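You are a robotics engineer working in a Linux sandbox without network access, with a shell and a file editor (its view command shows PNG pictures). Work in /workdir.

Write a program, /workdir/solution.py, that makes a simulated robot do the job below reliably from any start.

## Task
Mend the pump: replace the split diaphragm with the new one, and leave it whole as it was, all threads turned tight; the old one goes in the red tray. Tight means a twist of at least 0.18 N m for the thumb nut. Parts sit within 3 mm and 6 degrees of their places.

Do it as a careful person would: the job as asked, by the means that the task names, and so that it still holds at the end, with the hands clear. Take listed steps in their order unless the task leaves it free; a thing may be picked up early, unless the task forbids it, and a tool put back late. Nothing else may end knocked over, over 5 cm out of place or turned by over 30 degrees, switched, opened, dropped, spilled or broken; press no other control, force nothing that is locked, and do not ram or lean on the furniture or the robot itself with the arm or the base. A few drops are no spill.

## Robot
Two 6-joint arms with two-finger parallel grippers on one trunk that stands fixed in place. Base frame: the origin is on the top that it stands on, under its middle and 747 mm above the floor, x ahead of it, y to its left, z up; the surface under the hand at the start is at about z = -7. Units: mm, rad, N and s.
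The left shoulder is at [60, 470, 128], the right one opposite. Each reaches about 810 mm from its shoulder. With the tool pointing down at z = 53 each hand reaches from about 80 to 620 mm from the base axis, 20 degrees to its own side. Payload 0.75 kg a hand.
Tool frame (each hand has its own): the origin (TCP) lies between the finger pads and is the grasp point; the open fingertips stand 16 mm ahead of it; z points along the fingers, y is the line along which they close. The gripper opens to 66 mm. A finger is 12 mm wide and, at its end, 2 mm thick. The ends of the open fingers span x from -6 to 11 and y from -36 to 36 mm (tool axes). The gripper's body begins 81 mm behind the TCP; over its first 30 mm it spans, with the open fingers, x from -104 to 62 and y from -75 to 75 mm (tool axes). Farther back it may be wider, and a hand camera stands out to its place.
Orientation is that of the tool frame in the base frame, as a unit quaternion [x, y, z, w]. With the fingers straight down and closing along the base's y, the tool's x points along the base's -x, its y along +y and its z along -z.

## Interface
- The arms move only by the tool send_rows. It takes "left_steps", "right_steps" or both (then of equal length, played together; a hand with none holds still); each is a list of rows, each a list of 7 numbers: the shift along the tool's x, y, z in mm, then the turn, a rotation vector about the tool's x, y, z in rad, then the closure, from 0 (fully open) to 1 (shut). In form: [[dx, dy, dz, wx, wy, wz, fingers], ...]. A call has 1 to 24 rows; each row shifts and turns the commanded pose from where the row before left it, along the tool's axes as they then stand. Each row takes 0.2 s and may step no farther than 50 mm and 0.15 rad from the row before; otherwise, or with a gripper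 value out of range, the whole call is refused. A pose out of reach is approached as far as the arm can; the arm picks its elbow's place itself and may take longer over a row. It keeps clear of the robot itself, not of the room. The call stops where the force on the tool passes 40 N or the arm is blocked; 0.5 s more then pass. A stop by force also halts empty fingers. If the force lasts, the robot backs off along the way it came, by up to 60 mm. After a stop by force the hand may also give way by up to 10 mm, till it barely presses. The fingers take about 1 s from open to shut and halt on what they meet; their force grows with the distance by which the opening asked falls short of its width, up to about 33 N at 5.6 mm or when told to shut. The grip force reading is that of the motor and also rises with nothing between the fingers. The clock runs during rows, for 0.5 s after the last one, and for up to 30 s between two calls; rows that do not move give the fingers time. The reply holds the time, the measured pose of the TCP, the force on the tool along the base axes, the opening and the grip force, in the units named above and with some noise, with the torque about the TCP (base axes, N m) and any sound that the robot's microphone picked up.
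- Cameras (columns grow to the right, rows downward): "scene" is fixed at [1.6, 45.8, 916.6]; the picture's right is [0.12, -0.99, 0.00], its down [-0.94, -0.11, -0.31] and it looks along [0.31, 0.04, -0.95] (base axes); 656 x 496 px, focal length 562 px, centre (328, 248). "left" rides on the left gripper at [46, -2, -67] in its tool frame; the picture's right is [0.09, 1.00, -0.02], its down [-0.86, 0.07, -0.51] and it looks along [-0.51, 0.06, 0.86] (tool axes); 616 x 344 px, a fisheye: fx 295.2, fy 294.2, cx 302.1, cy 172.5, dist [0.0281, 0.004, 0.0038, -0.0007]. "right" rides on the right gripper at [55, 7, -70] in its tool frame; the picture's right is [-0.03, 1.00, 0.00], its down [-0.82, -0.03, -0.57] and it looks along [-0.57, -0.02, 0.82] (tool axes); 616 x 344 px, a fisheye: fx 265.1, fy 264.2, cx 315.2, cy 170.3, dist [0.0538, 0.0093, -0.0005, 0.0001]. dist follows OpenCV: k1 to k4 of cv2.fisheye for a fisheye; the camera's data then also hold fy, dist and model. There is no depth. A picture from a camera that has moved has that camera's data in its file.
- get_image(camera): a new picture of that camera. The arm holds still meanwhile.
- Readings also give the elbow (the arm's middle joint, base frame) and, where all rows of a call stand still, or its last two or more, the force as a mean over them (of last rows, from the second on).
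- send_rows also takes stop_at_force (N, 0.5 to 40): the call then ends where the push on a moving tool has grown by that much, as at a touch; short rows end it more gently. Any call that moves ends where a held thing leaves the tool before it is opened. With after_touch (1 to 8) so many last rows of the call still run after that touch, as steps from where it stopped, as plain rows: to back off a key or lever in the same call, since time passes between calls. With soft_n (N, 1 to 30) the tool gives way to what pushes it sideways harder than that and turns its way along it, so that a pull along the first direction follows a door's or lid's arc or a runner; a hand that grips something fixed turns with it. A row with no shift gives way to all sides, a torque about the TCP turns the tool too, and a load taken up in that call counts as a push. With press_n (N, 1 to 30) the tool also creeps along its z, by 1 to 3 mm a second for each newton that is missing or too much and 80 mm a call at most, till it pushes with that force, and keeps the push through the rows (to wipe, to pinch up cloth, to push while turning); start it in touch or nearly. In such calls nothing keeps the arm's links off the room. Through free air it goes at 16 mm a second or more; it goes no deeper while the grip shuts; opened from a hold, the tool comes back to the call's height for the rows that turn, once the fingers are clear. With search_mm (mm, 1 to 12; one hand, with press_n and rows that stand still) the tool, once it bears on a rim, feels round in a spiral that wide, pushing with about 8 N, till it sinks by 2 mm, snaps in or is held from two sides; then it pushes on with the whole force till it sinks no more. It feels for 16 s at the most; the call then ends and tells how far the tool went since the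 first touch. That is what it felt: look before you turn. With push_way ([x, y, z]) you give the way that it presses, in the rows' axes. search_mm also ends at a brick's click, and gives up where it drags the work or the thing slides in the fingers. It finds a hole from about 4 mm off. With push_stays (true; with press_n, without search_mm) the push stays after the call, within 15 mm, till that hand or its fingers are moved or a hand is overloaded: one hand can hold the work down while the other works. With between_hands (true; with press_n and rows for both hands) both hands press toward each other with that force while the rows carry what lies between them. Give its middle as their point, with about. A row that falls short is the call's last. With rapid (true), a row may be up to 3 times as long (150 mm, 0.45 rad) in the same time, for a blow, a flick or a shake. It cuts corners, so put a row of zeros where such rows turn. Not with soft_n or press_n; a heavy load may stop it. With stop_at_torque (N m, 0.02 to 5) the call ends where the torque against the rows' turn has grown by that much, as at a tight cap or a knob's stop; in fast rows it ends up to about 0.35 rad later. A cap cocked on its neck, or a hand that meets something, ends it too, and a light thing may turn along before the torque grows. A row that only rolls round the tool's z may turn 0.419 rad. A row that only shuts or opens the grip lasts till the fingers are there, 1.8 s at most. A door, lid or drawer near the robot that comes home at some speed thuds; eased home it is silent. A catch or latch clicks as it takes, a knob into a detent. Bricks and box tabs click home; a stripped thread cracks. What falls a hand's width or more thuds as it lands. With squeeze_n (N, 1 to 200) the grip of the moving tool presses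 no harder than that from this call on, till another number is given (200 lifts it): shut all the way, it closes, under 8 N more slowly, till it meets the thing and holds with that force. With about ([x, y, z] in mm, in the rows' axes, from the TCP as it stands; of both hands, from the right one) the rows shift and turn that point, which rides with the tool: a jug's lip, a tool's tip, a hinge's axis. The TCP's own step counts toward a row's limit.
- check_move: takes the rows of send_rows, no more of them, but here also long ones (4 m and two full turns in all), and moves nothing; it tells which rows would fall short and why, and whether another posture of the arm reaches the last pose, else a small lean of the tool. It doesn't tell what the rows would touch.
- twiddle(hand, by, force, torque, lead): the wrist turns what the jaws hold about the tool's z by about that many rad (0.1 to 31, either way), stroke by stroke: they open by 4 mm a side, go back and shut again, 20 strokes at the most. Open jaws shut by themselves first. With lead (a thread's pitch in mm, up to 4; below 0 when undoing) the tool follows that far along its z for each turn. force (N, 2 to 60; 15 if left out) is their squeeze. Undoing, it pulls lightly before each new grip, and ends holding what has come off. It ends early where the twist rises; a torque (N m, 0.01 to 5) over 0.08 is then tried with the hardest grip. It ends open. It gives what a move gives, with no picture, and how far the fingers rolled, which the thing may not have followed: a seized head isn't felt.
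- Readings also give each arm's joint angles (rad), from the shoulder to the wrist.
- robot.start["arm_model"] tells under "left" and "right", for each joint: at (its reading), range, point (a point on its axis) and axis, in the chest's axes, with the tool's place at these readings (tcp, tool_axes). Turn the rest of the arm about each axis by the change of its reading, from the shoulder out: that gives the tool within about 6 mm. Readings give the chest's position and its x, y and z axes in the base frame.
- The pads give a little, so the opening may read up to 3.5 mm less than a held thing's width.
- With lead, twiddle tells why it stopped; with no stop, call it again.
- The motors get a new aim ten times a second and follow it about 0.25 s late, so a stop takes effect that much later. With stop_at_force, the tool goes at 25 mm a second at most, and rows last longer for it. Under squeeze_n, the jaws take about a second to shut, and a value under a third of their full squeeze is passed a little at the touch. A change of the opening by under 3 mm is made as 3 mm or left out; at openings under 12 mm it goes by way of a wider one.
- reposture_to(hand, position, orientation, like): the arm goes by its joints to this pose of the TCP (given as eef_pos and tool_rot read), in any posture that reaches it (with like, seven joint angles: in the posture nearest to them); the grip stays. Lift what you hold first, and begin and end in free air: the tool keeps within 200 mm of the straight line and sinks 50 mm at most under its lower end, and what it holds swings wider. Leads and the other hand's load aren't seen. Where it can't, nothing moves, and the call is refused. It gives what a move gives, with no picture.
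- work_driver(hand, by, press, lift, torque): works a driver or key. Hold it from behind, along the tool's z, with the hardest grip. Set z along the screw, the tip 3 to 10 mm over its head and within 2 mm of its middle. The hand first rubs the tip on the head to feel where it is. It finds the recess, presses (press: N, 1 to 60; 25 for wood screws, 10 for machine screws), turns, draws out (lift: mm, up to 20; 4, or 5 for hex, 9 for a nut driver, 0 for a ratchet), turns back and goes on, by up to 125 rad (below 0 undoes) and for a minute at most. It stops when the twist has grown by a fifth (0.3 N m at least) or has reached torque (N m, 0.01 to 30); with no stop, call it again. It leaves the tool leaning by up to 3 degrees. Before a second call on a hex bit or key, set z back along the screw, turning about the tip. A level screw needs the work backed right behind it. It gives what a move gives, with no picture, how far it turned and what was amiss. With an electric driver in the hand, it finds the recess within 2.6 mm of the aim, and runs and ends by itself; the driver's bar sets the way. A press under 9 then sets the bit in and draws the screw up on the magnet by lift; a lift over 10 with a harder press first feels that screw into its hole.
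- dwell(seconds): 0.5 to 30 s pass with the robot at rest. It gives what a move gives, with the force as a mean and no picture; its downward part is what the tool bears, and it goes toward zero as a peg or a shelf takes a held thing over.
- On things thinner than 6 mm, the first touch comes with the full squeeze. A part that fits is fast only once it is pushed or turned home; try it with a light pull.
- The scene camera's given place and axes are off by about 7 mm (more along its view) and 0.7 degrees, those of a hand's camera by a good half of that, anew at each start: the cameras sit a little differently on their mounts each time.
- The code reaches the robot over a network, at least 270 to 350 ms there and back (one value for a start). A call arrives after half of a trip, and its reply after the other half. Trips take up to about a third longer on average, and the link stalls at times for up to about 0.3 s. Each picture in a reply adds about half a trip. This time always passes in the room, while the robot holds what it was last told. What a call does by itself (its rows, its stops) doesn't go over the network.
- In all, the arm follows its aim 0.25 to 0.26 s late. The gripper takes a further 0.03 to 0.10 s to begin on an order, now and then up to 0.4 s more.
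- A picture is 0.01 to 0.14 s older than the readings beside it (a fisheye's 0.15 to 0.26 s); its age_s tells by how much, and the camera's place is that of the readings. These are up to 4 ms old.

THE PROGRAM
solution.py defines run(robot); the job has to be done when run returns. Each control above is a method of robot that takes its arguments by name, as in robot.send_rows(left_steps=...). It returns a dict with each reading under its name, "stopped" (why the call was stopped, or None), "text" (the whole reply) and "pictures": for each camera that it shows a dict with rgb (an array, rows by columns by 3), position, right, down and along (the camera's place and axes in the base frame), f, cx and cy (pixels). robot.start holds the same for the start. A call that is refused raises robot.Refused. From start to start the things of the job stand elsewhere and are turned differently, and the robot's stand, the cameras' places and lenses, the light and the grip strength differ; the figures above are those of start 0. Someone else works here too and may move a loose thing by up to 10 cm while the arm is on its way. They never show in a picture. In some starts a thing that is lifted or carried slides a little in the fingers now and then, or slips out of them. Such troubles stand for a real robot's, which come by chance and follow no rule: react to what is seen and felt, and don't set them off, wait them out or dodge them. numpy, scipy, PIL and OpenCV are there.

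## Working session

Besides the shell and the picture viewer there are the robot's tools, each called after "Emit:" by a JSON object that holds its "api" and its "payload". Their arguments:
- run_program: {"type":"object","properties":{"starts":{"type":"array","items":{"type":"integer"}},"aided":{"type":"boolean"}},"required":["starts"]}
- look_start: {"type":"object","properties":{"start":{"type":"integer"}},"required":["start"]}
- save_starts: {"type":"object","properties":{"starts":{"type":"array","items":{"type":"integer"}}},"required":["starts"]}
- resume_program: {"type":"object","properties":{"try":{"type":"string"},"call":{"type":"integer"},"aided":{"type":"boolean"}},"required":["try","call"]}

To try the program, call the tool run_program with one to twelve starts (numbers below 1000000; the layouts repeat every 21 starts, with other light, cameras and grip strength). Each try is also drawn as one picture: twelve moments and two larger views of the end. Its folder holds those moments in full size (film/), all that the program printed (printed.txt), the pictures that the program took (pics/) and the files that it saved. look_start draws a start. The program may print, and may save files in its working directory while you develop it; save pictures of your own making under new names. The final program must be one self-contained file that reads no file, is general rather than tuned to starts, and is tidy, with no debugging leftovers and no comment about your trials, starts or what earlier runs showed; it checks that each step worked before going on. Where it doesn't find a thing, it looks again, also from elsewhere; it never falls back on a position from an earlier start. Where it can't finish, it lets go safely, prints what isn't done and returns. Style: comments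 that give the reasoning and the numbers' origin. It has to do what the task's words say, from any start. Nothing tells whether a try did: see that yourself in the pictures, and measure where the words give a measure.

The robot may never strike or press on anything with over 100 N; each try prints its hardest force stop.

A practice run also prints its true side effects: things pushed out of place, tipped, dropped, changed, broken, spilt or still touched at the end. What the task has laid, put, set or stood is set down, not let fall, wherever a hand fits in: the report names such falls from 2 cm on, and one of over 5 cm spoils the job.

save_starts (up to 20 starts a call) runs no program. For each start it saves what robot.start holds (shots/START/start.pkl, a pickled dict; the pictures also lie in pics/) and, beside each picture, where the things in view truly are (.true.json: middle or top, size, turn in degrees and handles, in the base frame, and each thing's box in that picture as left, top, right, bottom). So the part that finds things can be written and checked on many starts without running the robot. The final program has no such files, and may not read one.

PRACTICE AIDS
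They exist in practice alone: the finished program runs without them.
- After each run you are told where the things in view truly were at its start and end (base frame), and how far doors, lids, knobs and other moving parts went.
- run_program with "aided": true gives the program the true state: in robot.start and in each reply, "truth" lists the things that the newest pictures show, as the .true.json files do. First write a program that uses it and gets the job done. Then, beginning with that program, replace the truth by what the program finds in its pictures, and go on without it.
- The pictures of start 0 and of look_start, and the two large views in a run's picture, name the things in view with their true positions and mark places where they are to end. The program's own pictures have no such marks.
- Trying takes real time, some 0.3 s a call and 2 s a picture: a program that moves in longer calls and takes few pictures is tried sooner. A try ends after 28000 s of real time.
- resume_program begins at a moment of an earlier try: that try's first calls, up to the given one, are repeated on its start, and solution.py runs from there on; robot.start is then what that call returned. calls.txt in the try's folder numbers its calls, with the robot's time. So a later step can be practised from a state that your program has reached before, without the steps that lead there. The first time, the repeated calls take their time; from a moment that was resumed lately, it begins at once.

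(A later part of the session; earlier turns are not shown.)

```bash
cd /workdir && grep -v "miss\|# gap\|thumb nut\|pump cover\|T arm k\|T magn\|T split" runs/024*/out.txt | cut -c1-170
```

```text
447 792.8s l send_rows {'left_steps': 7} [304.1 365.9  25.5] F [ 3.7 -1.4  2.1] M [0.04, 0.22, 0.03] w 14.4 33.4  
448    see new 0.17 |u| 1.2 at [301.6 366.6   8.3] yaw -0.0 tilt 0.5 in left [ 2.6 -0.2 17.3] s 1.040 | err [ 2.5 -0.3 -2.2] tilt 1 yaw -101.0
449 795.5s l send_rows {'left_steps': 6} [302.2 367.9  14.6] F [-2.6  0.1  1.3] M [-0.15, -0.14, 0.03] w 14.4 33.4  
450 796.9s l send_rows {'left_steps': 3} [302.7 368.   12.8] F [ 0.2 -2.2  5.2] M [0.06, 0.0, 0.01] w 14.4 33.0  
451    see new 0.24 |u| 0.8 at [299.9 369.1  -4.3] yaw -0.2 tilt 0.2 in left [ 2.6 -0.2 17.3] s 1.040 | err [ 1.9  0.1 -1.9] tilt 0 yaw -101.0
451    T air pump [215.0, 65.0, 35.0] [179.0, 60.0, 74.0] yaw -73.0 tilt 0 [-2.0, 72.0]
451    T new diaphragm [298.0, 369.0, 9.0] [30.0, 30.0, 23.0] yaw -101.0 tilt 0 [-2.0, 21.0]
452 800.0s l send_rows {'left_steps': 2} [301.7 366.1  12.9] F [-3.7 -4.9  5.1] M [0.13, -0.23, -0.04] w 45.6 0.0  
453 802.3s l send_rows {'left_steps': 7} [301.  372.5 120. ] F [ 1.4  0.6 -5. ] M [-0.02, 0.06, -0.02] w 46.4 0.0  
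454    see new 0.91 |u| 2.0 at [299.8 368.5  -4.3] yaw -0.2 tilt 0.5 in table [299.8 368.5   0.1] s 1.040 | err [ 1.8 -0.4 -1.9] tilt 0 yaw -101.0
454    T air pump [215.0, 65.0, 35.0] [179.0, 60.0, 74.0] yaw -73.0 tilt 0 [-2.0, 72.0]
454    T new diaphragm [298.0, 369.0, 9.0] [30.0, 30.0, 23.0] yaw -101.0 tilt 0 [-2.0, 21.0]
455 804.6s l send_rows {'left_steps': 2} [301.6 371.8 119.8] F [ 2.7  0.2 -3. ] M [0.03, 0.17, 0.01] w 24.6 0.1  
456 806.9s l send_rows {'left_steps': 7} [303.3 366.2  95.9] F [ 3.2 -1.4  3. ] M [0.05, 0.18, 0.01] w 24.6 0.1  
457    see new 0.86 |u| 0.6 at [299.8 368.6  -4.2] yaw -0.2 tilt 0.5 in table [299.8 368.6   0.3] s 1.040 | err [ 1.8 -0.3 -1.7] tilt 0 yaw -101.0
458 809.1s l send_rows {'left_steps': 4} [303.2 366.8  48.5] F [-2.2  1.1  1.9] M [-0.04, -0.19, -0.04] w 24.6 0.0  
459    see new 0.79 |u| 0.8 at [299.8 368.7  -4.3] yaw -0.2 tilt 0.5 in table [299.8 368.7   0.2] s 1.040 | err [ 1.8 -0.2 -1.9] tilt 0 yaw -101.0
460 811.7s l send_rows {'left_steps': 6} [302.1 367.1  25.1] F [-3.8  2.5  1.4] M [-0.06, -0.16, -0.08] w 24.6 0.1  
461    see new 0.89 |u| 1.0 at [299.8 368.8  -4.4] yaw -0.2 tilt 0.5 in table [299.8 368.8   0.1] s 1.040 | err [ 1.8 -0.1 -1.9] tilt 0 yaw -101.0
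462 813.9s l send_rows {'left_steps': 2} [302.7 366.7  25. ] F [ 1.1 -0.7  4.5] M [0.08, 0.23, 0.0] w 5.1 33.3  
463 816.2s l send_rows {'left_steps': 7} [301.6 372.1 132.8] F [ 0.7  0.4 -3.9] M [-0.05, -0.07, -0.01] w 5.1 33.4  
464    see new 0.98 |u| 0.8 at [298.2 373.6 103.3] yaw 0.9 tilt 0.3 in left [ 3.7  0.  29.3] s 1.040 | err [ 1.3 -0.4 -2.2] tilt 0 yaw -100.0
464    T new diaphragm [297.0, 374.0, 117.0] [30.0, 30.0, 23.0] yaw -100.0 tilt 0 [105.0, 129.0]
465 820.7s l send_rows {'left_steps': 15} [214.1  69.4 133. ] F [-3.5 11.2 -3.6] M [-0.26, 0.0, 0.02] w 5.1 32.5  
466    see new 0.95 |u| 0.5 at [214.2  73.  104.1] yaw -50.5 tilt 1.5 in left [ 3.7  0.  29.4] s 1.040 | err [-0.1 -1.1 -3.5] tilt 2 yaw -152.0
466    see pump 0.74 |u| 1.0 at [216.9  59.   -4.5] yaw -73.7 tilt 0.0 in table [216.9  59.    0. ] s 1.040 | err [ 0.1 -0.1 -2.8] tilt 0 yaw -73.0
467 823.3s l send_rows {'left_steps': 5} [214.9  65.2  83.2] F [ 0.9 -4.4  2.6] M [0.2, -0.03, 0.02] w 5.1 33.0  
468    see new 0.95 |u| 0.3 at [214.6  69.   53.8] yaw -51.0 tilt 1.0 in left [ 3.7  0.1 29.4] s 1.040 | err [ 0.4 -0.  -2.7] tilt 1 yaw -152.0
468    see pump 0.54 |u| 0.4 at [216.9  59.   -4.5] yaw -73.7 tilt 0.0 in table [216.9  59.    0. ] s 1.040 | err [ 0.1 -0.1 -2.8] tilt 0 yaw -73.0
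469 826.0s l send_rows {'left_steps': 7} [218.8  64.1  57.6] F [ 1.3 -2.2  1.6] M [0.15, 0.06, 0.01] w 5.1 32.3  
470    see new 0.77 |u| 0.3 at [218.1  67.8  28.3] yaw -51.0 tilt 0.5 in left [ 3.7  0.1 29.4] s 1.040 | err [-0.  -0.2 -3.3] tilt 0 yaw -152.0
470    see pump 0.48 |u| 0.8 at [216.9  59.   -4.5] yaw -73.7 tilt 0.0 in table [216.9  59.    0. ] s 1.040 | err [ 0.1 -0.  -2.8] tilt 0 yaw -73.0
471 828.1s l send_rows {'left_steps': 3} [218.8  64.4  56.9] F [-0.9  2.4 -0.3] M [-0.21, -0.05, 0.04] w 5.1 33.6  
472 829.6s l send_rows {'left_steps': 3} [217.3  64.8  56.4] F [ 1.9 -2.1  0.7] M [-0.2, -0.03, 0.02] w 5.1 33.0  
473 831.0s l send_rows {'left_steps': 3} [217.5  64.9  56.4] F [-0.7 -1.6  1. ] M [-0.21, 0.03, 0.08] w 5.1 32.8  
474 832.6s l send_rows {'left_steps': 3} [218.6  66.   56.4] F [-0.6  0.4  1.3] M [-0.22, 0.03, 0.01] w 5.1 32.7  
475 834.2s l send_rows {'left_steps': 3} [217.6  65.8  56.3] F [-1.   0.7  1.1] M [0.19, -0.04, 0.03] w 5.1 33.0  
476 835.7s l send_rows {'left_steps': 3} [218.3  64.1  56.2] F [ 0.4 -4.2  2.4] M [0.17, 0.13, 0.04] w 5.1 33.4  
477 837.2s l send_rows {'left_steps': 3} [218.2  64.4  56.2] F [ 0.9 -3.8  2. ] M [-0.2, -0.07, 0.01] w 5.1 32.6  
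478 838.7s l send_rows {'left_steps': 3} [217.1  66.8  56.2] F [-0.4  0.8 -0.4] M [-0.2, -0.08, 0.03] w 5.1 33.0  
479    see new 0.88 |u| 0.4 at [216.5  70.4  27.2] yaw -51.5 tilt 0.7 in left [ 3.8  0.1 29.4] s 1.040 | err [ 0.4 -0.7 -3.4] tilt 0 yaw -153.0
479    see pump 0.54 |u| 0.5 at [216.9  59.   -4.5] yaw -73.7 tilt 0.0 in table [216.9  59.    0. ] s 1.040 | err [ 0.1 -0.1 -2.8] tilt 0 yaw -73.0
479 PECK (0, 3)
479    rel [-10.74, 2.8, 30.48]
479    T air pump [215.0, 65.0, 35.0] [179.0, 60.0, 74.0] yaw -73.0 tilt 0 [-2.0, 72.0]
479    T new diaphragm [216.0, 71.0, 42.0] [30.0, 30.0, 23.0] yaw -153.0 tilt 0 [30.0, 53.0]
480 841.3s l send_rows {'left_steps': 6} [218.1  65.3  53.1] F [ 1.8 -3.2 11.6] M [0.24, 0.26, -0.05] w 5.1 33.5  
481    see pump 0.58 |u| 0.8 at [217.1  59.   -4.5] yaw -73.7 tilt 0.0 in table [217.1  59.    0. ] s 1.040 | err [ 0.3  0.  -2.8] tilt 0 yaw -73.0
481    see new 0.93 |u| 0.4 at [217.4  68.9  23.9] yaw -51.0 tilt 0.5 in left [ 3.7  0.1 29.4] s 1.040 | err [ 0.3 -0.1 -2.7] tilt 1 yaw -152.0
481    rel [-9.01, 2.95, 27.26]
481    T air pump [215.0, 65.0, 35.0] [179.0, 60.0, 74.0] yaw -73.0 tilt 0 [-2.0, 72.0]
481    T new diaphragm [217.0, 69.0, 38.0] [30.0, 30.0, 23.0] yaw -152.0 tilt 1 [26.0, 50.0]
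481 sunk -0.759753871297054
482 843.3s l send_rows {'left_steps': 3} [217.8  66.   56.2] F [-4.   8.3 -1. ] M [-0.15, -0.01, 0.07] w 5.1 32.5  
483    see new 0.93 |u| 0.3 at [216.8  69.9  26.7] yaw -50.8 tilt 0.3 in left [ 3.7  0.1 29.5] s 1.040 | err [ 0.7 -0.1 -2.9] tilt 1 yaw -152.0
483    see pump 0.54 |u| 1.0 at [217.   59.   -4.5] yaw -73.8 tilt 0.0 in table [217.  59.   0.] s 1.040 | err [ 0.2 -0.  -2.8] tilt 0 yaw -73.0
484 845.4s l send_rows {'left_steps': 3} [218.   63.5  56.2] F [-1.3  1.5  0.1] M [0.22, -0.01, 0.01] w 5.1 33.4  
485 846.8s l send_rows {'left_steps': 3} [217.   65.7  56.4] F [-2.2  6.4 -1.4] M [-0.18, -0.07, 0.01] w 5.1 33.6  
486 848.3s l send_rows {'left_steps': 3} [217.   65.7  56.4] F [-3.7  7.7 -2.1] M [0.12, 0.08, 0.01] w 5.1 33.1  
487 849.8s l send_rows {'left_steps': 3} [218.   64.   56.3] F [-1.7  3.2  0.1] M [0.2, 0.12, 0.02] w 5.1 33.0  
488 851.3s l send_rows {'left_steps': 3} [217.9  64.1  56.3] F [-1.6  3.9 -0.5] M [-0.2, -0.04, 0.03] w 5.1 33.1  
489 852.7s l send_rows {'left_steps': 3} [217.9  64.1  56.3] F [ 1.7 -1.5 -0.1] M [-0.08, 0.06, 0.05] w 5.1 33.4  
490 854.1s l send_rows {'left_steps': 3} [217.4  65.8  56.1] F [ 0.1  3.2 -0.7] M [-0.19, -0.06, 0.01] w 5.1 33.3  
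491 855.7s l send_rows {'left_steps': 3} [217.3  66.   56.1] F [-3.4  6.5 -0.4] M [0.14, 0.16, 0.03] w 5.1 33.3  
492    see new 0.91 |u| 0.3 at [215.7  70.1  26.8] yaw -50.8 tilt 0.2 in left [ 3.7  0.1 29.5] s 1.040 | err [-0.3  0.  -3.7] tilt 1 yaw -152.0
492    see pump 0.57 |u| 1.4 at [216.9  59.   -4.5] yaw -73.8 tilt 0.0 in table [216.9  59.    0. ] s 1.041 | err [ 0.1 -0.  -2.8] tilt 0 yaw -73.0
492 PECK (0, 2)
492    rel [-10.46, 2.16, 30.27]
492    T air pump [215.0, 65.0, 35.0] [179.0, 60.0, 74.0] yaw -73.0 tilt 0 [-2.0, 72.0]
492    T new diaphragm [216.0, 70.0, 42.0] [30.0, 30.0, 23.0] yaw -152.0 tilt 1 [30.0, 54.0]
493 858.4s l send_rows {'left_steps': 6} [217.1  63.5  52.7] F [ 0.2 -1.5  2.2] M [0.13, 0.07, 0.05] w 5.1 33.0  
494    see pump 0.53 |u| 0.4 at [216.8  59.   -4.5] yaw -73.8 tilt 0.0 in table [216.8  59.    0. ] s 1.041 | err [ 0.1  0.  -2.8] tilt 0 yaw -73.0
494    see new 0.88 |u| 0.3 at [215.9  67.1  23.2] yaw -51.0 tilt 0.8 in left [ 3.7  0.2 29.5] s 1.041 | err [-0.2  0.2 -3.4] tilt 1 yaw -152.0
494    rel [-7.65, 1.32, 26.58]
494    T air pump [215.0, 65.0, 35.0] [179.0, 60.0, 74.0] yaw -73.0 tilt 0 [-2.0, 72.0]
494    T new diaphragm [216.0, 67.0, 38.0] [30.0, 30.0, 23.0] yaw -152.0 tilt 1 [26.0, 50.0]
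494 sunk -1.468048149794388
495 860.3s l send_rows {'left_steps': 3} [216.4  65.4  54.8] F [-2.   4.6 -1.3] M [-0.05, 0.01, 0.0] w 5.1 33.2  
496    see new 0.90 |u| 0.2 at [215.1  69.5  25.4] yaw -51.0 tilt 0.1 in left [ 3.7  0.2 29.5] s 1.041 | err [ 0.  -0.5 -3.2] tilt 1 yaw -152.0
496    see pump 0.53 |u| 0.5 at [216.8  59.   -4.5] yaw -73.8 tilt 0.0 in table [216.8  59.    0. ] s 1.041 | err [ 0.1  0.  -2.8] tilt 0 yaw -73.0
497 862.5s l send_rows {'left_steps': 3} [216.5  65.2  56. ] F [-1.7  4.6 -1.7] M [0.04, 0.02, 0.01] w 5.1 33.2  
498 864.2s l send_rows {'left_steps': 3} [217.   63.8  56.2] F [-1.2  3.  -4.7] M [-0.17, -0.03, 0.02] w 5.1 33.1  
499 865.6s l send_rows {'left_steps': 3} [217.2  63.8  56.4] F [ 1.9 -3.9 -3.9] M [-0.05, 0.06, -0.01] w 5.1 33.2  
500 867.1s l send_rows {'left_steps': 3} [216.5  65.2  56.7] F [-0.4  2.2 -5.5] M [-0.26, 0.0, 0.02] w 5.1 32.9  
501 868.6s l send_rows {'left_steps': 3} [217.   64.8  56.7] F [ 0.   0.8 -3.3] M [0.17, 0.11, 0.05] w 5.1 33.0  
502 870.0s l send_rows {'left_steps': 3} [216.4  64.3  56.6] F [-1.4  3.2 -4.7] M [-0.17, -0.13, -0.03] w 5.1 33.0  
503    see new 0.93 |u| 0.2 at [215.   68.4  27.6] yaw -50.8 tilt 0.1 in left [ 3.7  0.2 29.6] s 1.041 | err [-0.1 -0.6 -3. ] tilt 1 yaw -152.0
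503    see pump 0.57 |u| 0.5 at [216.8  59.   -4.5] yaw -73.8 tilt 0.0 in table [216.8  59.    0. ] s 1.041 | err [ 0.1  0.  -2.8] tilt 0 yaw -73.0
503 PECK (0, 1.2)
503    rel [-9.1, 0.83, 30.92]
503    T air pump [215.0, 65.0, 35.0] [179.0, 60.0, 74.0] yaw -73.0 tilt 0 [-2.0, 72.0]
503    T new diaphragm [215.0, 69.0, 42.0] [30.0, 30.0, 23.0] yaw -152.0 tilt 1 [30.0, 54.0]
504 872.7s l send_rows {'left_steps': 6} [217.   62.9  52.9] F [ 1.3 -3.9  3.5] M [0.16, 0.1, 0.04] w 5.1 33.2  
505    see pump 0.55 |u| 0.5 at [216.9  59.   -4.5] yaw -73.8 tilt 0.0 in table [216.9  59.    0. ] s 1.041 | err [ 0.2 -0.  -2.8] tilt 0 yaw -73.0
505    see new 0.86 |u| 0.2 at [215.7  66.9  23.6] yaw -51.0 tilt 0.2 in left [ 3.6  0.2 29.6] s 1.041 | err [ 0.7 -0.1 -3. ] tilt 1 yaw -152.0
505    rel [-7.65, 1.02, 26.95]
505    T air pump [215.0, 65.0, 35.0] [179.0, 60.0, 74.0] yaw -73.0 tilt 0 [-2.0, 72.0]
505    T new diaphragm [215.0, 67.0, 38.0] [30.0, 30.0, 23.0] yaw -152.0 tilt 1 [26.0, 50.0]
505 sunk -1.08947524451575
506 874.8s l send_rows {'left_steps': 3} [216.8  62.   58.3] F [-0.6  4.9 -4.8] M [-0.25, 0.0, 0.04] w 5.1 33.4  
507    see new 0.90 |u| 0.2 at [215.7  66.   28.6] yaw -51.0 tilt 0.3 in left [ 3.6  0.2 29.6] s 1.041 | err [ 0.6  0.  -3.9] tilt 1 yaw -152.0
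507    see pump 0.56 |u| 0.8 at [217.   59.   -4.5] yaw -73.8 tilt 0.0 in table [217.  59.   0.] s 1.041 | err [ 0.2 -0.  -2.8] tilt 0 yaw -73.0
508 876.8s l send_rows {'left_steps': 3} [215.4  61.9  57.3] F [-3.7  9.2 -2.5] M [-0.22, 0.02, -0.03] w 5.1 32.9  
509 878.3s l send_rows {'left_steps': 3} [217.3  61.9  57.8] F [-1.5  3.9  0.2] M [0.16, 0.11, 0.01] w 5.1 32.6  
510 879.7s l send_rows {'left_steps': 3} [216.   61.7  56.4] F [-3.3  7.6 -1.4] M [-0.19, -0.02, -0.01] w 5.1 32.8  
511 881.2s l send_rows {'left_steps': 3} [215.9  61.8  56.5] F [-3.4  9.7 -2. ] M [-0.22, -0.03, -0.02] w 5.1 33.6  
512 882.7s l send_rows {'left_steps': 3} [217.2  61.9  56.6] F [-3.2  7.8 -0.6] M [-0.18, -0.05, -0.02] w 5.1 33.1  
513 884.1s l send_rows {'left_steps': 3} [215.9  61.8  56.5] F [-3.2  8.5 -1.6] M [-0.15, -0.14, -0.02] w 5.1 33.3  
514 885.7s l send_rows {'left_steps': 3} [215.9  61.9  56.5] F [-2.5  5.1 -1. ] M [-0.14, -0.13, 0.01] w 5.1 33.0  
515    see new 0.83 |u| 0.2 at [214.6  66.1  27.3] yaw -51.2 tilt 0.2 in left [ 3.6  0.2 29.6] s 1.041 | err [ 0.6  0.  -3.3] tilt 2 yaw -152.0
515    see pump 0.50 |u| 0.7 at [216.9  59.   -4.5] yaw -73.8 tilt 0.0 in table [216.9  59.    0. ] s 1.041 | err [ 0.2 -0.  -2.8] tilt 0 yaw -73.0
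515 PECK (2, 0)
515    rel [-7.19, -0.15, 30.67]
515    T air pump [215.0, 65.0, 35.0] [179.0, 60.0, 74.0] yaw -73.0 tilt 0 [-2.0, 72.0]
515    T new diaphragm [214.0, 66.0, 42.0] [30.0, 30.0, 23.0] yaw -152.0 tilt 2 [30.0, 54.0]
516 888.4s l send_rows {'left_steps': 6} [216.5  60.5  53. ] F [ 0.8 -6.4 11.3] M [0.43, 0.14, 0.07] w 5.1 33.0  
517    see pump 0.47 |u| 0.4 at [216.9  59.   -4.5] yaw -73.7 tilt 0.0 in table [216.9  59.    0. ] s 1.041 | err [ 0.1 -0.  -2.8] tilt 0 yaw -73.0
517    see new 0.88 |u| 0.3 at [215.4  64.6  23.7] yaw -51.2 tilt 0.6 in left [ 3.6  0.2 29.6] s 1.041 | err [ 0.3 -0.4 -2.8] tilt 1 yaw -152.0
517    rel [-5.55, 0.09, 27.1]
517    T air pump [215.0, 65.0, 35.0] [179.0, 60.0, 74.0] yaw -73.0 tilt 0 [-2.0, 72.0]
517    T new diaphragm [215.0, 65.0, 38.0] [30.0, 30.0, 23.0] yaw -152.0 tilt 1 [26.0, 50.0]
517 sunk -0.9319937816879467
518 890.5s l send_rows {'left_steps': 3} [216.3  63.8  55.7] F [ 2.9 -6.7 -1.3] M [-0.01, -0.07, -0.01] w 5.1 32.5  
519    see new 1.00 |u| 0.3 at [214.9  67.8  26.2] yaw -51.2 tilt 0.2 in left [ 3.6  0.2 29.7] s 1.041 | err [-0.2 -0.2 -3.4] tilt 2 yaw -152.0
519    see pump 0.52 |u| 0.6 at [216.8  59.   -4.5] yaw -73.8 tilt 0.0 in table [216.8  59.    0. ] s 1.041 | err [ 0.1  0.  -2.8] tilt 0 yaw -73.0
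520 892.5s l send_rows {'left_steps': 3} [216.2  64.3  55.7] F [  4.  -10.7  -0.6] M [0.21, 0.0, -0.02] w 5.1 33.3  
521 894.0s l send_rows {'left_steps': 3} [215.7  63.8  56.5] F [ 2.  -6.5 -1.8] M [-0.05, 0.04, 0.01] w 5.1 33.0  
522    see new 0.83 |u| 0.2 at [214.3  67.8  27.1] yaw -51.2 tilt 0.2 in left [ 3.6  0.2 29.7] s 1.041 | err [ 0.3 -0.1 -3.5] tilt 2 yaw -152.0
522    see pump 0.52 |u| 1.0 at [216.9  59.   -4.5] yaw -73.7 tilt 0.0 in table [216.9  59.    0. ] s 1.041 | err [ 0.2  0.  -2.8] tilt 0 yaw -73.0
522 PECK (0, 0)
522    rel [-8.89, -0.2, 30.44]
522    T air pump [215.0, 65.0, 35.0] [179.0, 60.0, 74.0] yaw -73.0 tilt 0 [-2.0, 72.0]
522    T new diaphragm [214.0, 68.0, 42.0] [30.0, 30.0, 23.0] yaw -152.0 tilt 2 [29.0, 54.0]
523 896.6s l send_rows {'left_steps': 6} [215.7  63.5  52.4] F [-2.3  4.   0.1] M [-0.19, -0.1, 0.02] w 5.1 32.7  
524    see pump 0.46 |u| 0.7 at [216.9  59.   -4.5] yaw -73.7 tilt 0.0 in table [216.9  59.    0. ] s 1.041 | err [ 0.1  0.  -2.8] tilt 0 yaw -73.0
524    see new 0.74 |u| 0.1 at [214.2  67.5  23.1] yaw -51.2 tilt 0.4 in left [ 3.6  0.2 29.7] s 1.041 | err [ 0.2 -0.4 -3.4] tilt 2 yaw -152.0
524    rel [-8.55, -0.16, 26.54]
524    T air pump [215.0, 65.0, 35.0] [179.0, 60.0, 74.0] yaw -73.0 tilt 0 [-2.0, 72.0]
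524    T new diaphragm [214.0, 68.0, 38.0] [30.0, 30.0, 23.0] yaw -152.0 tilt 2 [25.0, 50.0]
524 sunk -1.5203063875321448
525 899.0s l send_rows {'left_steps': 5} [216.4  62.5  51.9] F [-1.8  3.8  2.3] M [-0.12, -0.03, 0.02] w 5.1 33.0  
526    see pump 0.43 |u| 0.8 at [217.   59.   -4.5] yaw -73.7 tilt 0.0 in table [217.  59.   0.] s 1.041 | err [ 0.2  0.  -2.8] tilt 0 yaw -73.0
526    see new 0.79 |u| 0.2 at [214.8  66.6  22.5] yaw -51.1 tilt 0.6 in left [ 3.6  0.2 29.7] s 1.041 | err [ 0.7 -0.3 -3. ] tilt 2 yaw -152.0
526    rel [-7.54, 0.0, 26.0]
526    T air pump [215.0, 65.0, 35.0] [179.0, 60.0, 74.0] yaw -73.0 tilt 0 [-2.0, 72.0]
526    T new diaphragm [214.0, 67.0, 37.0] [30.0, 30.0, 23.0] yaw -152.0 tilt 2 [25.0, 49.0]
527 901.5s l send_rows {'left_steps': 5} [216.   63.4  51.2] F [ 2.2 -4.8 14.7] M [0.44, 0.24, 0.01] w 5.1 33.3  
528    see pump 0.51 |u| 0.8 at [217.   59.1  -4.5] yaw -73.7 tilt 0.0 in table [217.   59.1   0. ] s 1.041 | err [ 0.2  0.1 -2.8] tilt 0 yaw -73.0
528    see new 0.74 |u| 0.1 at [214.6  67.4  21.5] yaw -51.2 tilt 0.4 in left [ 3.6  0.2 29.7] s 1.041 | err [ 0.5 -0.5 -3. ] tilt 2 yaw -152.0
528    rel [-8.32, -0.01, 25.03]
528    T air pump [215.0, 65.0, 35.0] [179.0, 60.0, 74.0] yaw -73.0 tilt 0 [-2.0, 72.0]
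528    T new diaphragm [214.0, 68.0, 36.0] [30.0, 30.0, 23.0] yaw -152.0 tilt 2 [24.0, 49.0]
529 903.9s l send_rows {'left_steps': 5} [215.7  64.2  48.1] F [-1.1  1.7  8.4] M [-0.23, -0.14, 0.0] w 5.1 32.6  
530    see pump 0.61 |u| 1.1 at [216.9  59.1  -4.5] yaw -73.7 tilt 0.0 in table [216.9  59.1   0. ] s 1.041 | err [ 0.2  0.  -2.8] tilt 0 yaw -73.0
530    see new 0.67 |u| 0.3 at [214.1  68.2  18.5] yaw -51.1 tilt 0.2 in left [ 3.6  0.2 29.7] s 1.041 | err [ 0.1  0.2 -3.1] tilt 2 yaw -152.0
530    rel [-9.21, -0.14, 22.1]
530    T air pump [215.0, 65.0, 35.0] [179.0, 60.0, 74.0] yaw -73.0 tilt 0 [-2.0, 72.0]
530    T new diaphragm [214.0, 68.0, 33.0] [30.0, 30.0, 23.0] yaw -152.0 tilt 2 [21.0, 46.0]
531 906.3s l send_rows {'left_steps': 5} [215.8  64.1  47.2] F [ 2.7 -4.8 21.2] M [0.15, -0.14, 0.05] w 5.1 32.9  ['heard: snap']
532    see pump 0.56 |u| 0.9 at [216.9  59.1  -4.5] yaw -73.7 tilt 0.0 in table [216.9  59.1   0. ] s 1.041 | err [ 0.2  0.1 -2.8] tilt 0 yaw -73.0
532    see new 0.59 |u| 0.5 at [214.1  68.1  17.6] yaw -51.2 tilt 0.2 in left [ 3.6  0.2 29.7] s 1.041 | err [ 0.1  0.1 -2.9] tilt 0 yaw -152.0
532    rel [-9.09, -0.2, 21.29]
532    T air pump [215.0, 65.0, 35.0] [179.0, 60.0, 74.0] yaw -73.0 tilt 0 [-2.0, 72.0]
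532    T new diaphragm [214.0, 68.0, 32.0] [30.0, 30.0, 23.0] yaw -152.0 tilt 0 [21.0, 44.0]
533 908.8s l send_rows {'left_steps': 5} [215.7  64.   47.2] F [-1.6  5.9 -4.4] M [-0.29, -0.12, -0.01] w 5.1 32.5  
534 910.8s l send_rows {'left_steps': 5} [215.7  65.1  50.4] F [ 1.7 -5.1 -4.8] M [0.24, 0.18, 0.04] w 5.1 33.1  
535    see pump 0.36 |u| 0.6 at [216.9  59.1  -4.5] yaw -73.7 tilt 0.0 in table [216.9  59.1   0. ] s 1.041 | err [ 0.2 -0.9 -5.8] tilt 1 yaw -73.0
535    see new 0.74 |u| 0.6 at [214.4  69.1  21.1] yaw -50.9 tilt 0.4 in left [ 3.6  0.2 29.7] s 1.041 | err [ 0.4  0.  -3.5] tilt 1 yaw -152.0
535    rel [-9.93, 0.38, 24.58]
535    T air pump [215.0, 66.0, 38.0] [179.0, 60.0, 74.0] yaw -73.0 tilt 1 [-1.0, 77.0]
535    T new diaphragm [214.0, 69.0, 36.0] [30.0, 30.0, 23.0] yaw -152.0 tilt 1 [24.0, 48.0]
536 913.0s l send_rows {'left_steps': 4} [215.5  62.9  48.8] F [ 1.3 -4.9  0.2] M [0.2, 0.1, 0.04] w 5.1 32.9  
537 915.1s l send_rows {'left_steps': 2} [215.2  63.5  48.6] F [-0.1 -1.2  0.5] M [0.19, 0.1, 0.01] w 23.8 0.0  
538 916.9s l send_rows {'left_steps': 5} [214.4  65.  120.4] F [-0.5  0.  -3.4] M [0.09, 0.11, 0.02] w 23.8 0.0  
539    rel [-10.36, -0.76, 91.55]
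539    T air pump [214.0, 65.0, 35.0] [179.0, 60.0, 74.0] yaw -73.0 tilt 0 [-2.0, 72.0]
539    T new diaphragm [213.0, 68.0, 32.0] [30.0, 30.0, 23.0] yaw -152.0 tilt 0 [21.0, 44.0]
```

```bash
cd /workdir && ls && wc -l src/*.py dev/*.py && cat src/00_head.py src/10_geom.py src/20_shape.py
```

```text
dev
pics
runs
shots
solution.py
src
start0
view
    4 src/00_head.py
  104 src/10_geom.py
  221 src/20_shape.py
   37 src/30_parts.py
  196 src/40_world.py
  258 src/50_arm.py
   27 dev/an1.py
   26 dev/an10.py
   10 dev/an11.py
   33 dev/an12.py
   27 dev/an13.py
    8 dev/an14.py
   16 dev/an2.py
   16 dev/an3.py
   50 dev/an4.py
   19 dev/an5.py
   19 dev/an6.py
   12 dev/an7.py
   30 dev/an8.py
   27 dev/an9.py
    8 dev/build.py
   22 dev/cam0.py
   53 dev/e1.py
   15 dev/e2.py
   62 dev/hooks.py
   76 dev/kin0.py
   16 dev/lay.py
   93 dev/lib.py
   22 dev/lib2.py
   17 dev/mont.py
   23 dev/plot.py
 1547 total
import cv2
import numpy as np
from scipy.spatial.transform import Rotation

# ---------------------------------------------------------------- poses and cameras

def rot(v):
    return cv2.Rodrigues(np.asarray(v, float))[0]


def rotvec(R):
    return Rotation.from_matrix(R).as_rotvec()


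def frame(R, p):
    T = np.eye(4)
    T[:3, :3], T[:3, 3] = R, p
    return T


def at(x=0.0, y=0.0, z=0.0, yaw=0.0):
    return frame(rot([0, 0, yaw]), [x, y, z])


def inv(T):
    return frame(T[:3, :3].T, -T[:3, :3].T @ T[:3, 3])


def carry(T, points):
    return np.asarray(points, float) @ T[:3, :3].T + T[:3, 3]


def from_six(v):
    return frame(rot(v[3:6]), v[:3])


def to_six(T):
    return np.r_[T[:3, 3], rotvec(T[:3, :3])]


def heading(T):
    return np.arctan2(T[1, 0], T[0, 0])


def wrap(angle, period=2 * np.pi):
    return (angle + period / 2) % period - period / 2


def unit(v):
    return v / (np.linalg.norm(v, axis=-1, keepdims=True) + 1e-12)


def sample(image, uv):
    """Bilinear lookup at an (n, m, 2) array of pixel places."""
    return cv2.remap(image, np.asarray(uv, np.float32), None, cv2.INTER_LINEAR,
                     borderMode=cv2.BORDER_REPLICATE)


class Picture:
    """One picture with its lens and the camera pose that the robot reports."""

    def __init__(self, data):
        self.rgb = np.asarray(data["rgb"], np.float32)
        axes = np.array([data["right"], data["down"], data["along"]], float).T
        self.read = frame(Rotation.from_matrix(axes).as_matrix(), data["position"])
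        self.focal = np.array([data["f"], data.get("fy", data["f"])])
        self.centre = np.array([data["cx"], data["cy"]]) - 0.5   # pixel middles are at .5
        self.dist = np.array(data["dist"]) if data.get("model") == "fisheye" else None
        self.size = np.array(self.rgb.shape[1::-1])
        self._slopes = {}

    def _stretch(self, angle):
        a, k = angle * angle, self.dist
        return 1 + a * (k[0] + a * (k[1] + a * (k[2] + a * k[3])))

    def project(self, X):
        if self.dist is None:
            return X[..., :2] / np.maximum(X[..., 2:], 1.0) * self.focal + self.centre
        r = np.hypot(X[..., 0], X[..., 1]) + 1e-9
        angle = np.minimum(np.arctan2(r, X[..., 2]), 1.6)
        return X[..., :2] * (angle * self._stretch(angle) / r)[..., None] * self.focal + self.centre

    def rays(self, uv):
        m = (np.asarray(uv, float) - self.centre) / self.focal
        r = np.linalg.norm(m, axis=-1, keepdims=True) + 1e-9
        angle = np.arctan(r)
        if self.dist is not None:
            for _ in range(10):
                angle = r / self._stretch(angle)
        return np.concatenate([m / r * np.sin(angle), np.cos(angle)], -1)

    def inside(self, uv, margin=4):
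        ok = np.all((uv > margin) & (uv < self.size - 1 - margin), axis=-1)
        if self.dist is not None:                                # a fisheye's corners are black
            ok &= np.linalg.norm(uv - self.centre, axis=-1) < 300
        return ok

    def slopes(self, blur):
        """Colour gradients along the columns and rows, and the local mean colour."""
        if blur not in self._slopes:
            soft = cv2.GaussianBlur(self.rgb, (0, 0), blur)
            gain = 2.5 * np.hypot(blur, 1.0) / 8    # makes a step's peak slope equal its height
            self._slopes[blur] = (cv2.Sobel(soft, -1, 1, 0, scale=gain),
                                  cv2.Sobel(soft, -1, 0, 1, scale=gain),
                                  cv2.GaussianBlur(soft, (0, 0), blur + 1.0) + DARK)
        return self._slopes[blur]


# ---------------------------------------------------------------- shapes and their edges

DARK = 18.0       # added to grey levels before ratios are taken, so that grain in black stays small
# Rough colours as the cameras show them; only the direction of a contrast is used.
PAINT = {"table": (165, 160, 148), "cover": (62, 60, 58), "vent": (105, 103, 100),
         "wood": (150, 105, 62), "brass": (170, 128, 42), "hole": (35, 32, 28),
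         "cream": (150, 143, 125), "white": (195, 192, 178), "worn": (105, 100, 95), "blue": (48, 85, 125), "red": (150, 45, 42),
         "rubber": (32, 31, 31), "steel": (135, 135, 135), "copper": (150, 80, 42),
         "iron": (72, 70, 70), "finger": (42, 41, 40)}
COLOURS = np.array(list(PAINT.values()), float)
# Brightness and two colour differences; the latter count more as shadows leave them alone.
OPPONENT = np.array([[1 / 3, 1 / 3, 1 / 3], [1.2, -1.2, 0], [0.6, 0.6, -1.2]], np.float32)


def box(x0, x1, y0, y1, z0, z1, paint, edges=True):
    return [0, (x0 + x1) / 2, (y0 + y1) / 2, (x1 - x0) / 2, (y1 - y0) / 2, z0, z1,
            list(PAINT).index(paint), edges]


def disc(x, y, radius, z0, z1, paint, edges=True):
    return [1, x, y, radius, radius, z0, z1, list(PAINT).index(paint), edges]


class Shape:
    """A rigid part made of upright boxes and cylinders."""

    def __init__(self, solids, step=2.0):
        self.solids, self.step = np.array(solids, float), step

    def outline(self, eye):
        """Points on all edges and contours as seen from eye: places, tangents, edge numbers."""
        runs = []

        def line(a, b):
            a, b = np.array(a), np.array(b)
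            length = np.linalg.norm(b - a)
            if length > 2:
                n = int(np.clip(length / self.step, 2, 24))
                t = (np.arange(n)[:, None] + 0.7) / (n + 0.4)
                runs.append((a + t * (b - a), np.tile((b - a) / length, (n, 1))))

        for is_round, x, y, hx, hy, z0, z1, _, edges in self.solids:
            if not edges:
                continue
            levels = (z1, z0) if z1 - z0 > 0.5 else (z1,)
            if is_round:
                a = np.linspace(0, 2 * np.pi, 4 * int(np.clip(2 * hx / self.step, 3, 12)), False)
                ring = np.c_[np.cos(a), np.sin(a), 0 * a]
                for z in levels:
                    for arc in np.split(ring, 4):
                        runs.append(([x, y, z] + hx * arc, arc[:, [1, 0, 2]] * [-1, 1, 0]))
                way = np.arctan2(eye[1] - y, eye[0] - x)
                half = np.arccos(min(1.0, hx / np.hypot(eye[0] - x, eye[1] - y)))
                corners = [(x + hx * np.cos(b), y + hx * np.sin(b))
                           for b in (way - half, way + half) if half > 0.3]
            else:
                corners = [(x - hx, y - hy), (x + hx, y - hy), (x + hx, y + hy), (x - hx, y + hy)]
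                for z in levels:
                    for i in range(4):
                        line((*corners[i - 1], z), (*corners[i], z))
            for corner in corners:
                line((*corner, z0), (*corner, z1))
        number = np.concatenate([np.full(len(p), i) for i, (p, _) in enumerate(runs)])
        return np.vstack([p for p, _ in runs]), np.vstack([t for _, t in runs]), number

    def distance(self, points):
        """How far each point is from the shape; below zero inside it."""
        is_round, x, y, hx, hy, z0, z1, _, _ = self.solids.T
        dx, dy = abs(points[:, :1] - x), abs(points[:, 1:2] - y)
        out = np.stack([np.where(is_round, np.hypot(dx, dy), dx) - hx, np.where(is_round, -np.inf, dy - hy),
                        np.maximum(z0 - points[:, 2:], points[:, 2:] - z1)])
        return (np.linalg.norm(np.maximum(out, 0), axis=0) + np.minimum(out.max(0), 0)).min(1)

    def cast(self, eye, rays, shrink=0.0):
        """First hit of each ray: how far (in ray lengths), its paint, and the face (0 is level)."""
        is_round, x, y, hx, hy, z0, z1, paint, _ = self.solids.T
        hx, hy = hx - shrink, hy - shrink
        dx, dy, dz = (np.where(abs(rays) < 1e-9, 1e-9, rays).T)[:, :, None]
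        ox, oy = eye[0] - x, eye[1] - y

        def slab(low, high, d):
            return np.minimum(low / d, high / d), np.maximum(low / d, high / d)

        x_in, x_out = slab(-hx - ox, hx - ox, dx)
        y_in, y_out = slab(-hy - oy, hy - oy, dy)
        z_in, z_out = slab(z0 + shrink - eye[2], z1 - shrink - eye[2], dz)
        a, b = dx * dx + dy * dy, dx * ox + dy * oy
        square = b * b - a * (ox * ox + oy * oy - hx * hx)
        root = np.sqrt(np.maximum(square, 0))
        side_in = np.where(is_round, np.where(square > 0, (-b - root) / a, np.inf),
                           np.maximum(x_in, y_in))
        side_out = np.where(is_round, (-b + root) / a, np.minimum(x_out, y_out))
        t = np.maximum(side_in, z_in)
        t[(t > np.minimum(side_out, z_out)) | (t < 0)] = np.inf
        face = np.where(z_in >= side_in, 0, np.where(is_round, 3 + np.arange(len(x)), 1 + (x_in > y_in)))
        first = (np.arange(len(rays)), t.argmin(1))
        return t[first], paint[first[1]].astype(int), face[first]


def trace(scene, rays, shrink=0.0):
    """Casts camera rays at (shape, pose in the camera's frame, size) triples."""
    far, paint, face = np.full(len(rays), np.inf), np.zeros(len(rays), int), np.zeros(len(rays), int)
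    for shape, T, size in scene:
        t, p, f = shape.cast(inv(T)[:3, 3] / size, rays @ T[:3, :3] / size, shrink)
        nearer = t < far
        far[nearer], paint[nearer], face[nearer] = t[nearer], p[nearer], f[nearer]
    return far, paint, face


def visible_edges(picture, scene, index, hidden):
    """The edge points of one thing of the scene that should show, with their expected contrast."""
    shape, T, size = scene[index]
    points, tangents, number = shape.outline(inv(T)[:3, 3] / size)
    X = carry(T, points * size)
    uv = picture.project(X)
    keep = picture.inside(uv) & ~hidden(uv, X)
    keep[keep] = trace(scene, X[keep], 0.02)[0] > 0.9995
    points, number, X, uv = points[keep], number[keep], X[keep], uv[keep]
    along = picture.project(X + 0.1 * tangents[keep] @ T[:3, :3].T) - uv
    normal = unit(along[:, ::-1] * [1, -1])
    (far_a, paint_a, face_a), (far_b, paint_b, face_b) = (
        trace(scene, picture.rays(uv + side * normal)) for side in (-1.3, 1.3))

    def shade(paint, face):                       # the light comes from above
        return np.log(COLOURS[paint] * np.where(face, 0.75, 1.0)[:, None] + DARK) @ OPPONENT.T

    contrast = shade(paint_b, face_b) - shade(paint_a, face_a)
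    known = np.linalg.norm(contrast, axis=1) > 0.36
    # An edge that runs toward the camera is too short to measure.
    keep = (((paint_a != paint_b) | (face_a != face_b))
            & (np.linalg.norm(along, axis=1) * np.linalg.norm(X, axis=1) > 0.025 * picture.focal[0]))
    edges = {"point": points, "uv": uv, "normal": normal, "contrast": unit(contrast), "known": known,
             "number": number + 1000 * index, "thing": np.full(len(uv), index)}
    return {key: value[keep] for key, value in edges.items()}


def edge_strength(picture, edges, uv, blur):
    """How much the places uv (edge points by tries) look like their edges, and the raw slope."""
    du, dv, mean = picture.slopes(blur)
    normal = edges["normal"].astype(np.float32)
    slope = sample(du, uv) * normal[:, None, :1] + sample(dv, uv) * normal[:, None, 1:]
    step = (slope / sample(mean, uv)) @ OPPONENT.T
    whole = np.sqrt(np.einsum("ijk,ijk->ij", step, step)) + 1e-6
    agree = np.maximum(np.einsum("ijk,ik->ij", step, edges["contrast"].astype(np.float32)), 0)
    return np.where(edges["known"][:, None], agree * agree / whole, 0.6 * whole), slope


def find_edges(picture, edges, uv, reach, blur):
    """The likeliest edge within reach pixels across each point: offset, weight, and way to bright."""
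    offsets = np.arange(-reach - 1, reach + 2, dtype=np.float32)
    strength, slope = edge_strength(
        picture, edges, uv[:, None] + offsets[None, :, None] * edges["normal"][:, None], blur)
    steep = np.linalg.norm(slope, axis=2)
    peak = (steep[:, 1:-1] >= steep[:, :-2]) & (steep[:, 1:-1] > steep[:, 2:])
    sure = peak * strength[:, 1:-1] ** 2 / (strength[:, 1:-1] ** 2 + 0.13 ** 2)
    rows = np.arange(len(uv))
    best = (sure * np.exp(-(offsets[1:-1] / reach) ** 2)).argmax(1)
    before, top, after = steep[rows, best], steep[rows, best + 1], steep[rows, best + 2]
    fraction = np.clip(0.5 * (after - before) / np.maximum(2 * top - before - after, 1e-6), -0.5, 0.5)
    weight = sure[rows, best] * (sure[rows, best] > 0.15) * picture.inside(uv)
    return offsets[best + 1] + fraction, weight, np.tanh(slope[rows, best + 1].mean(1) / 60)


def align(picture, edges, flow, start=None):
    """Fits edge points to a picture.

    flow (points by 2 by unknowns) tells how the points move in the picture per standard deviation
    of each unknown. Returns the unknowns, their information matrix, and each point's misfit and
    support (0 to 1).
    """
    count, unknowns = len(flow), flow.shape[2]
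    across = np.einsum("ij,ijk->ik", edges["normal"], flow)
    spread = np.sqrt((flow ** 2).sum((1, 2)).mean() / 2)          # pixels of doubt
    # Errors along one edge go together, so a long edge counts like a few points only.
    _, which, members = np.unique(edges["number"], return_inverse=True, return_counts=True)
    trust = np.where(edges["known"], 1.0, 0.4) / (0.5 ** 2 + members[which] * 0.3 ** 2)

    def refine(u, reaches):
        for reach in reaches:
            offset, weight, bright = find_edges(picture, edges, edges["uv"] + flow @ u, reach,
                                                0.8 if reach < 6 else 1.6)
            # One more unknown: bright areas bleed over dark ones by a fraction of a pixel.
            A, target = np.c_[across, 0.3 * bright], across @ u + offset
            misfit = offset
            for _ in range(3):
                support = weight / (1 + (misfit / (0.45 * reach)) ** 2) ** 2
                w = support * trust * min(1.0, (3 / reach) ** 2)
                information = A.T @ (A * w[:, None]) + np.eye(unknowns + 1)
                solution = np.linalg.solve(information, A.T @ (w * target))
                misfit = target - A @ solution
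            u = solution[:-1]
        merit = 2 * (support * trust).sum() - 0.5 * u @ u
        return merit, u, np.linalg.inv(information)[:-1, :-1], misfit, support

    if start is not None:
        return refine(start, (3, 2, 2))[1:]
    guesses = [np.zeros(unknowns)]
    if spread > 1.5:
        # Too unsure to go to the nearest edge: try poses drawn from the doubt, coarse to fine.
        rng = np.random.default_rng(0)
        some = rng.choice(count, min(count, 220), False, trust / trust.sum())
        few = {key: value[some] for key, value in edges.items()}
        tries, width = 1.2 * rng.standard_normal((2500, unknowns)), 0.4
        for blur in (3.2, 1.6, 1.6) if spread > 7 else (1.6, 1.6):
            uv = few["uv"][:, None] + (flow[some] @ tries.T).transpose(0, 2, 1)
            strength = edge_strength(picture, few, uv, blur)[0]
            score = (strength / (strength + 0.3)).mean(0) - 0.0005 * (tries ** 2).sum(1)
            kept = []
            for i in np.argsort(-score)[:200]:
                if all(np.abs(uv[:, i] - uv[:, k]).mean() > 0.7 * blur for k in kept):
                    kept.append(i)
                if len(kept) == 12:
                    break
            best = tries[kept]
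            jitter = width * rng.standard_normal((len(best), 90, unknowns)) * rng.random((1, 90, 1))
            tries, width = np.vstack([best, (best[:, None] + jitter).reshape(-1, unknowns)]), width * 0.6
        guesses += list(best[:5])
    fits = [refine(u, (5, 3, 2) if spread > 1.0 else (3, 2)) for u in guesses]
    return refine(max(fits, key=lambda fit: fit[0])[1], (3, 2, 2))[1:]
```

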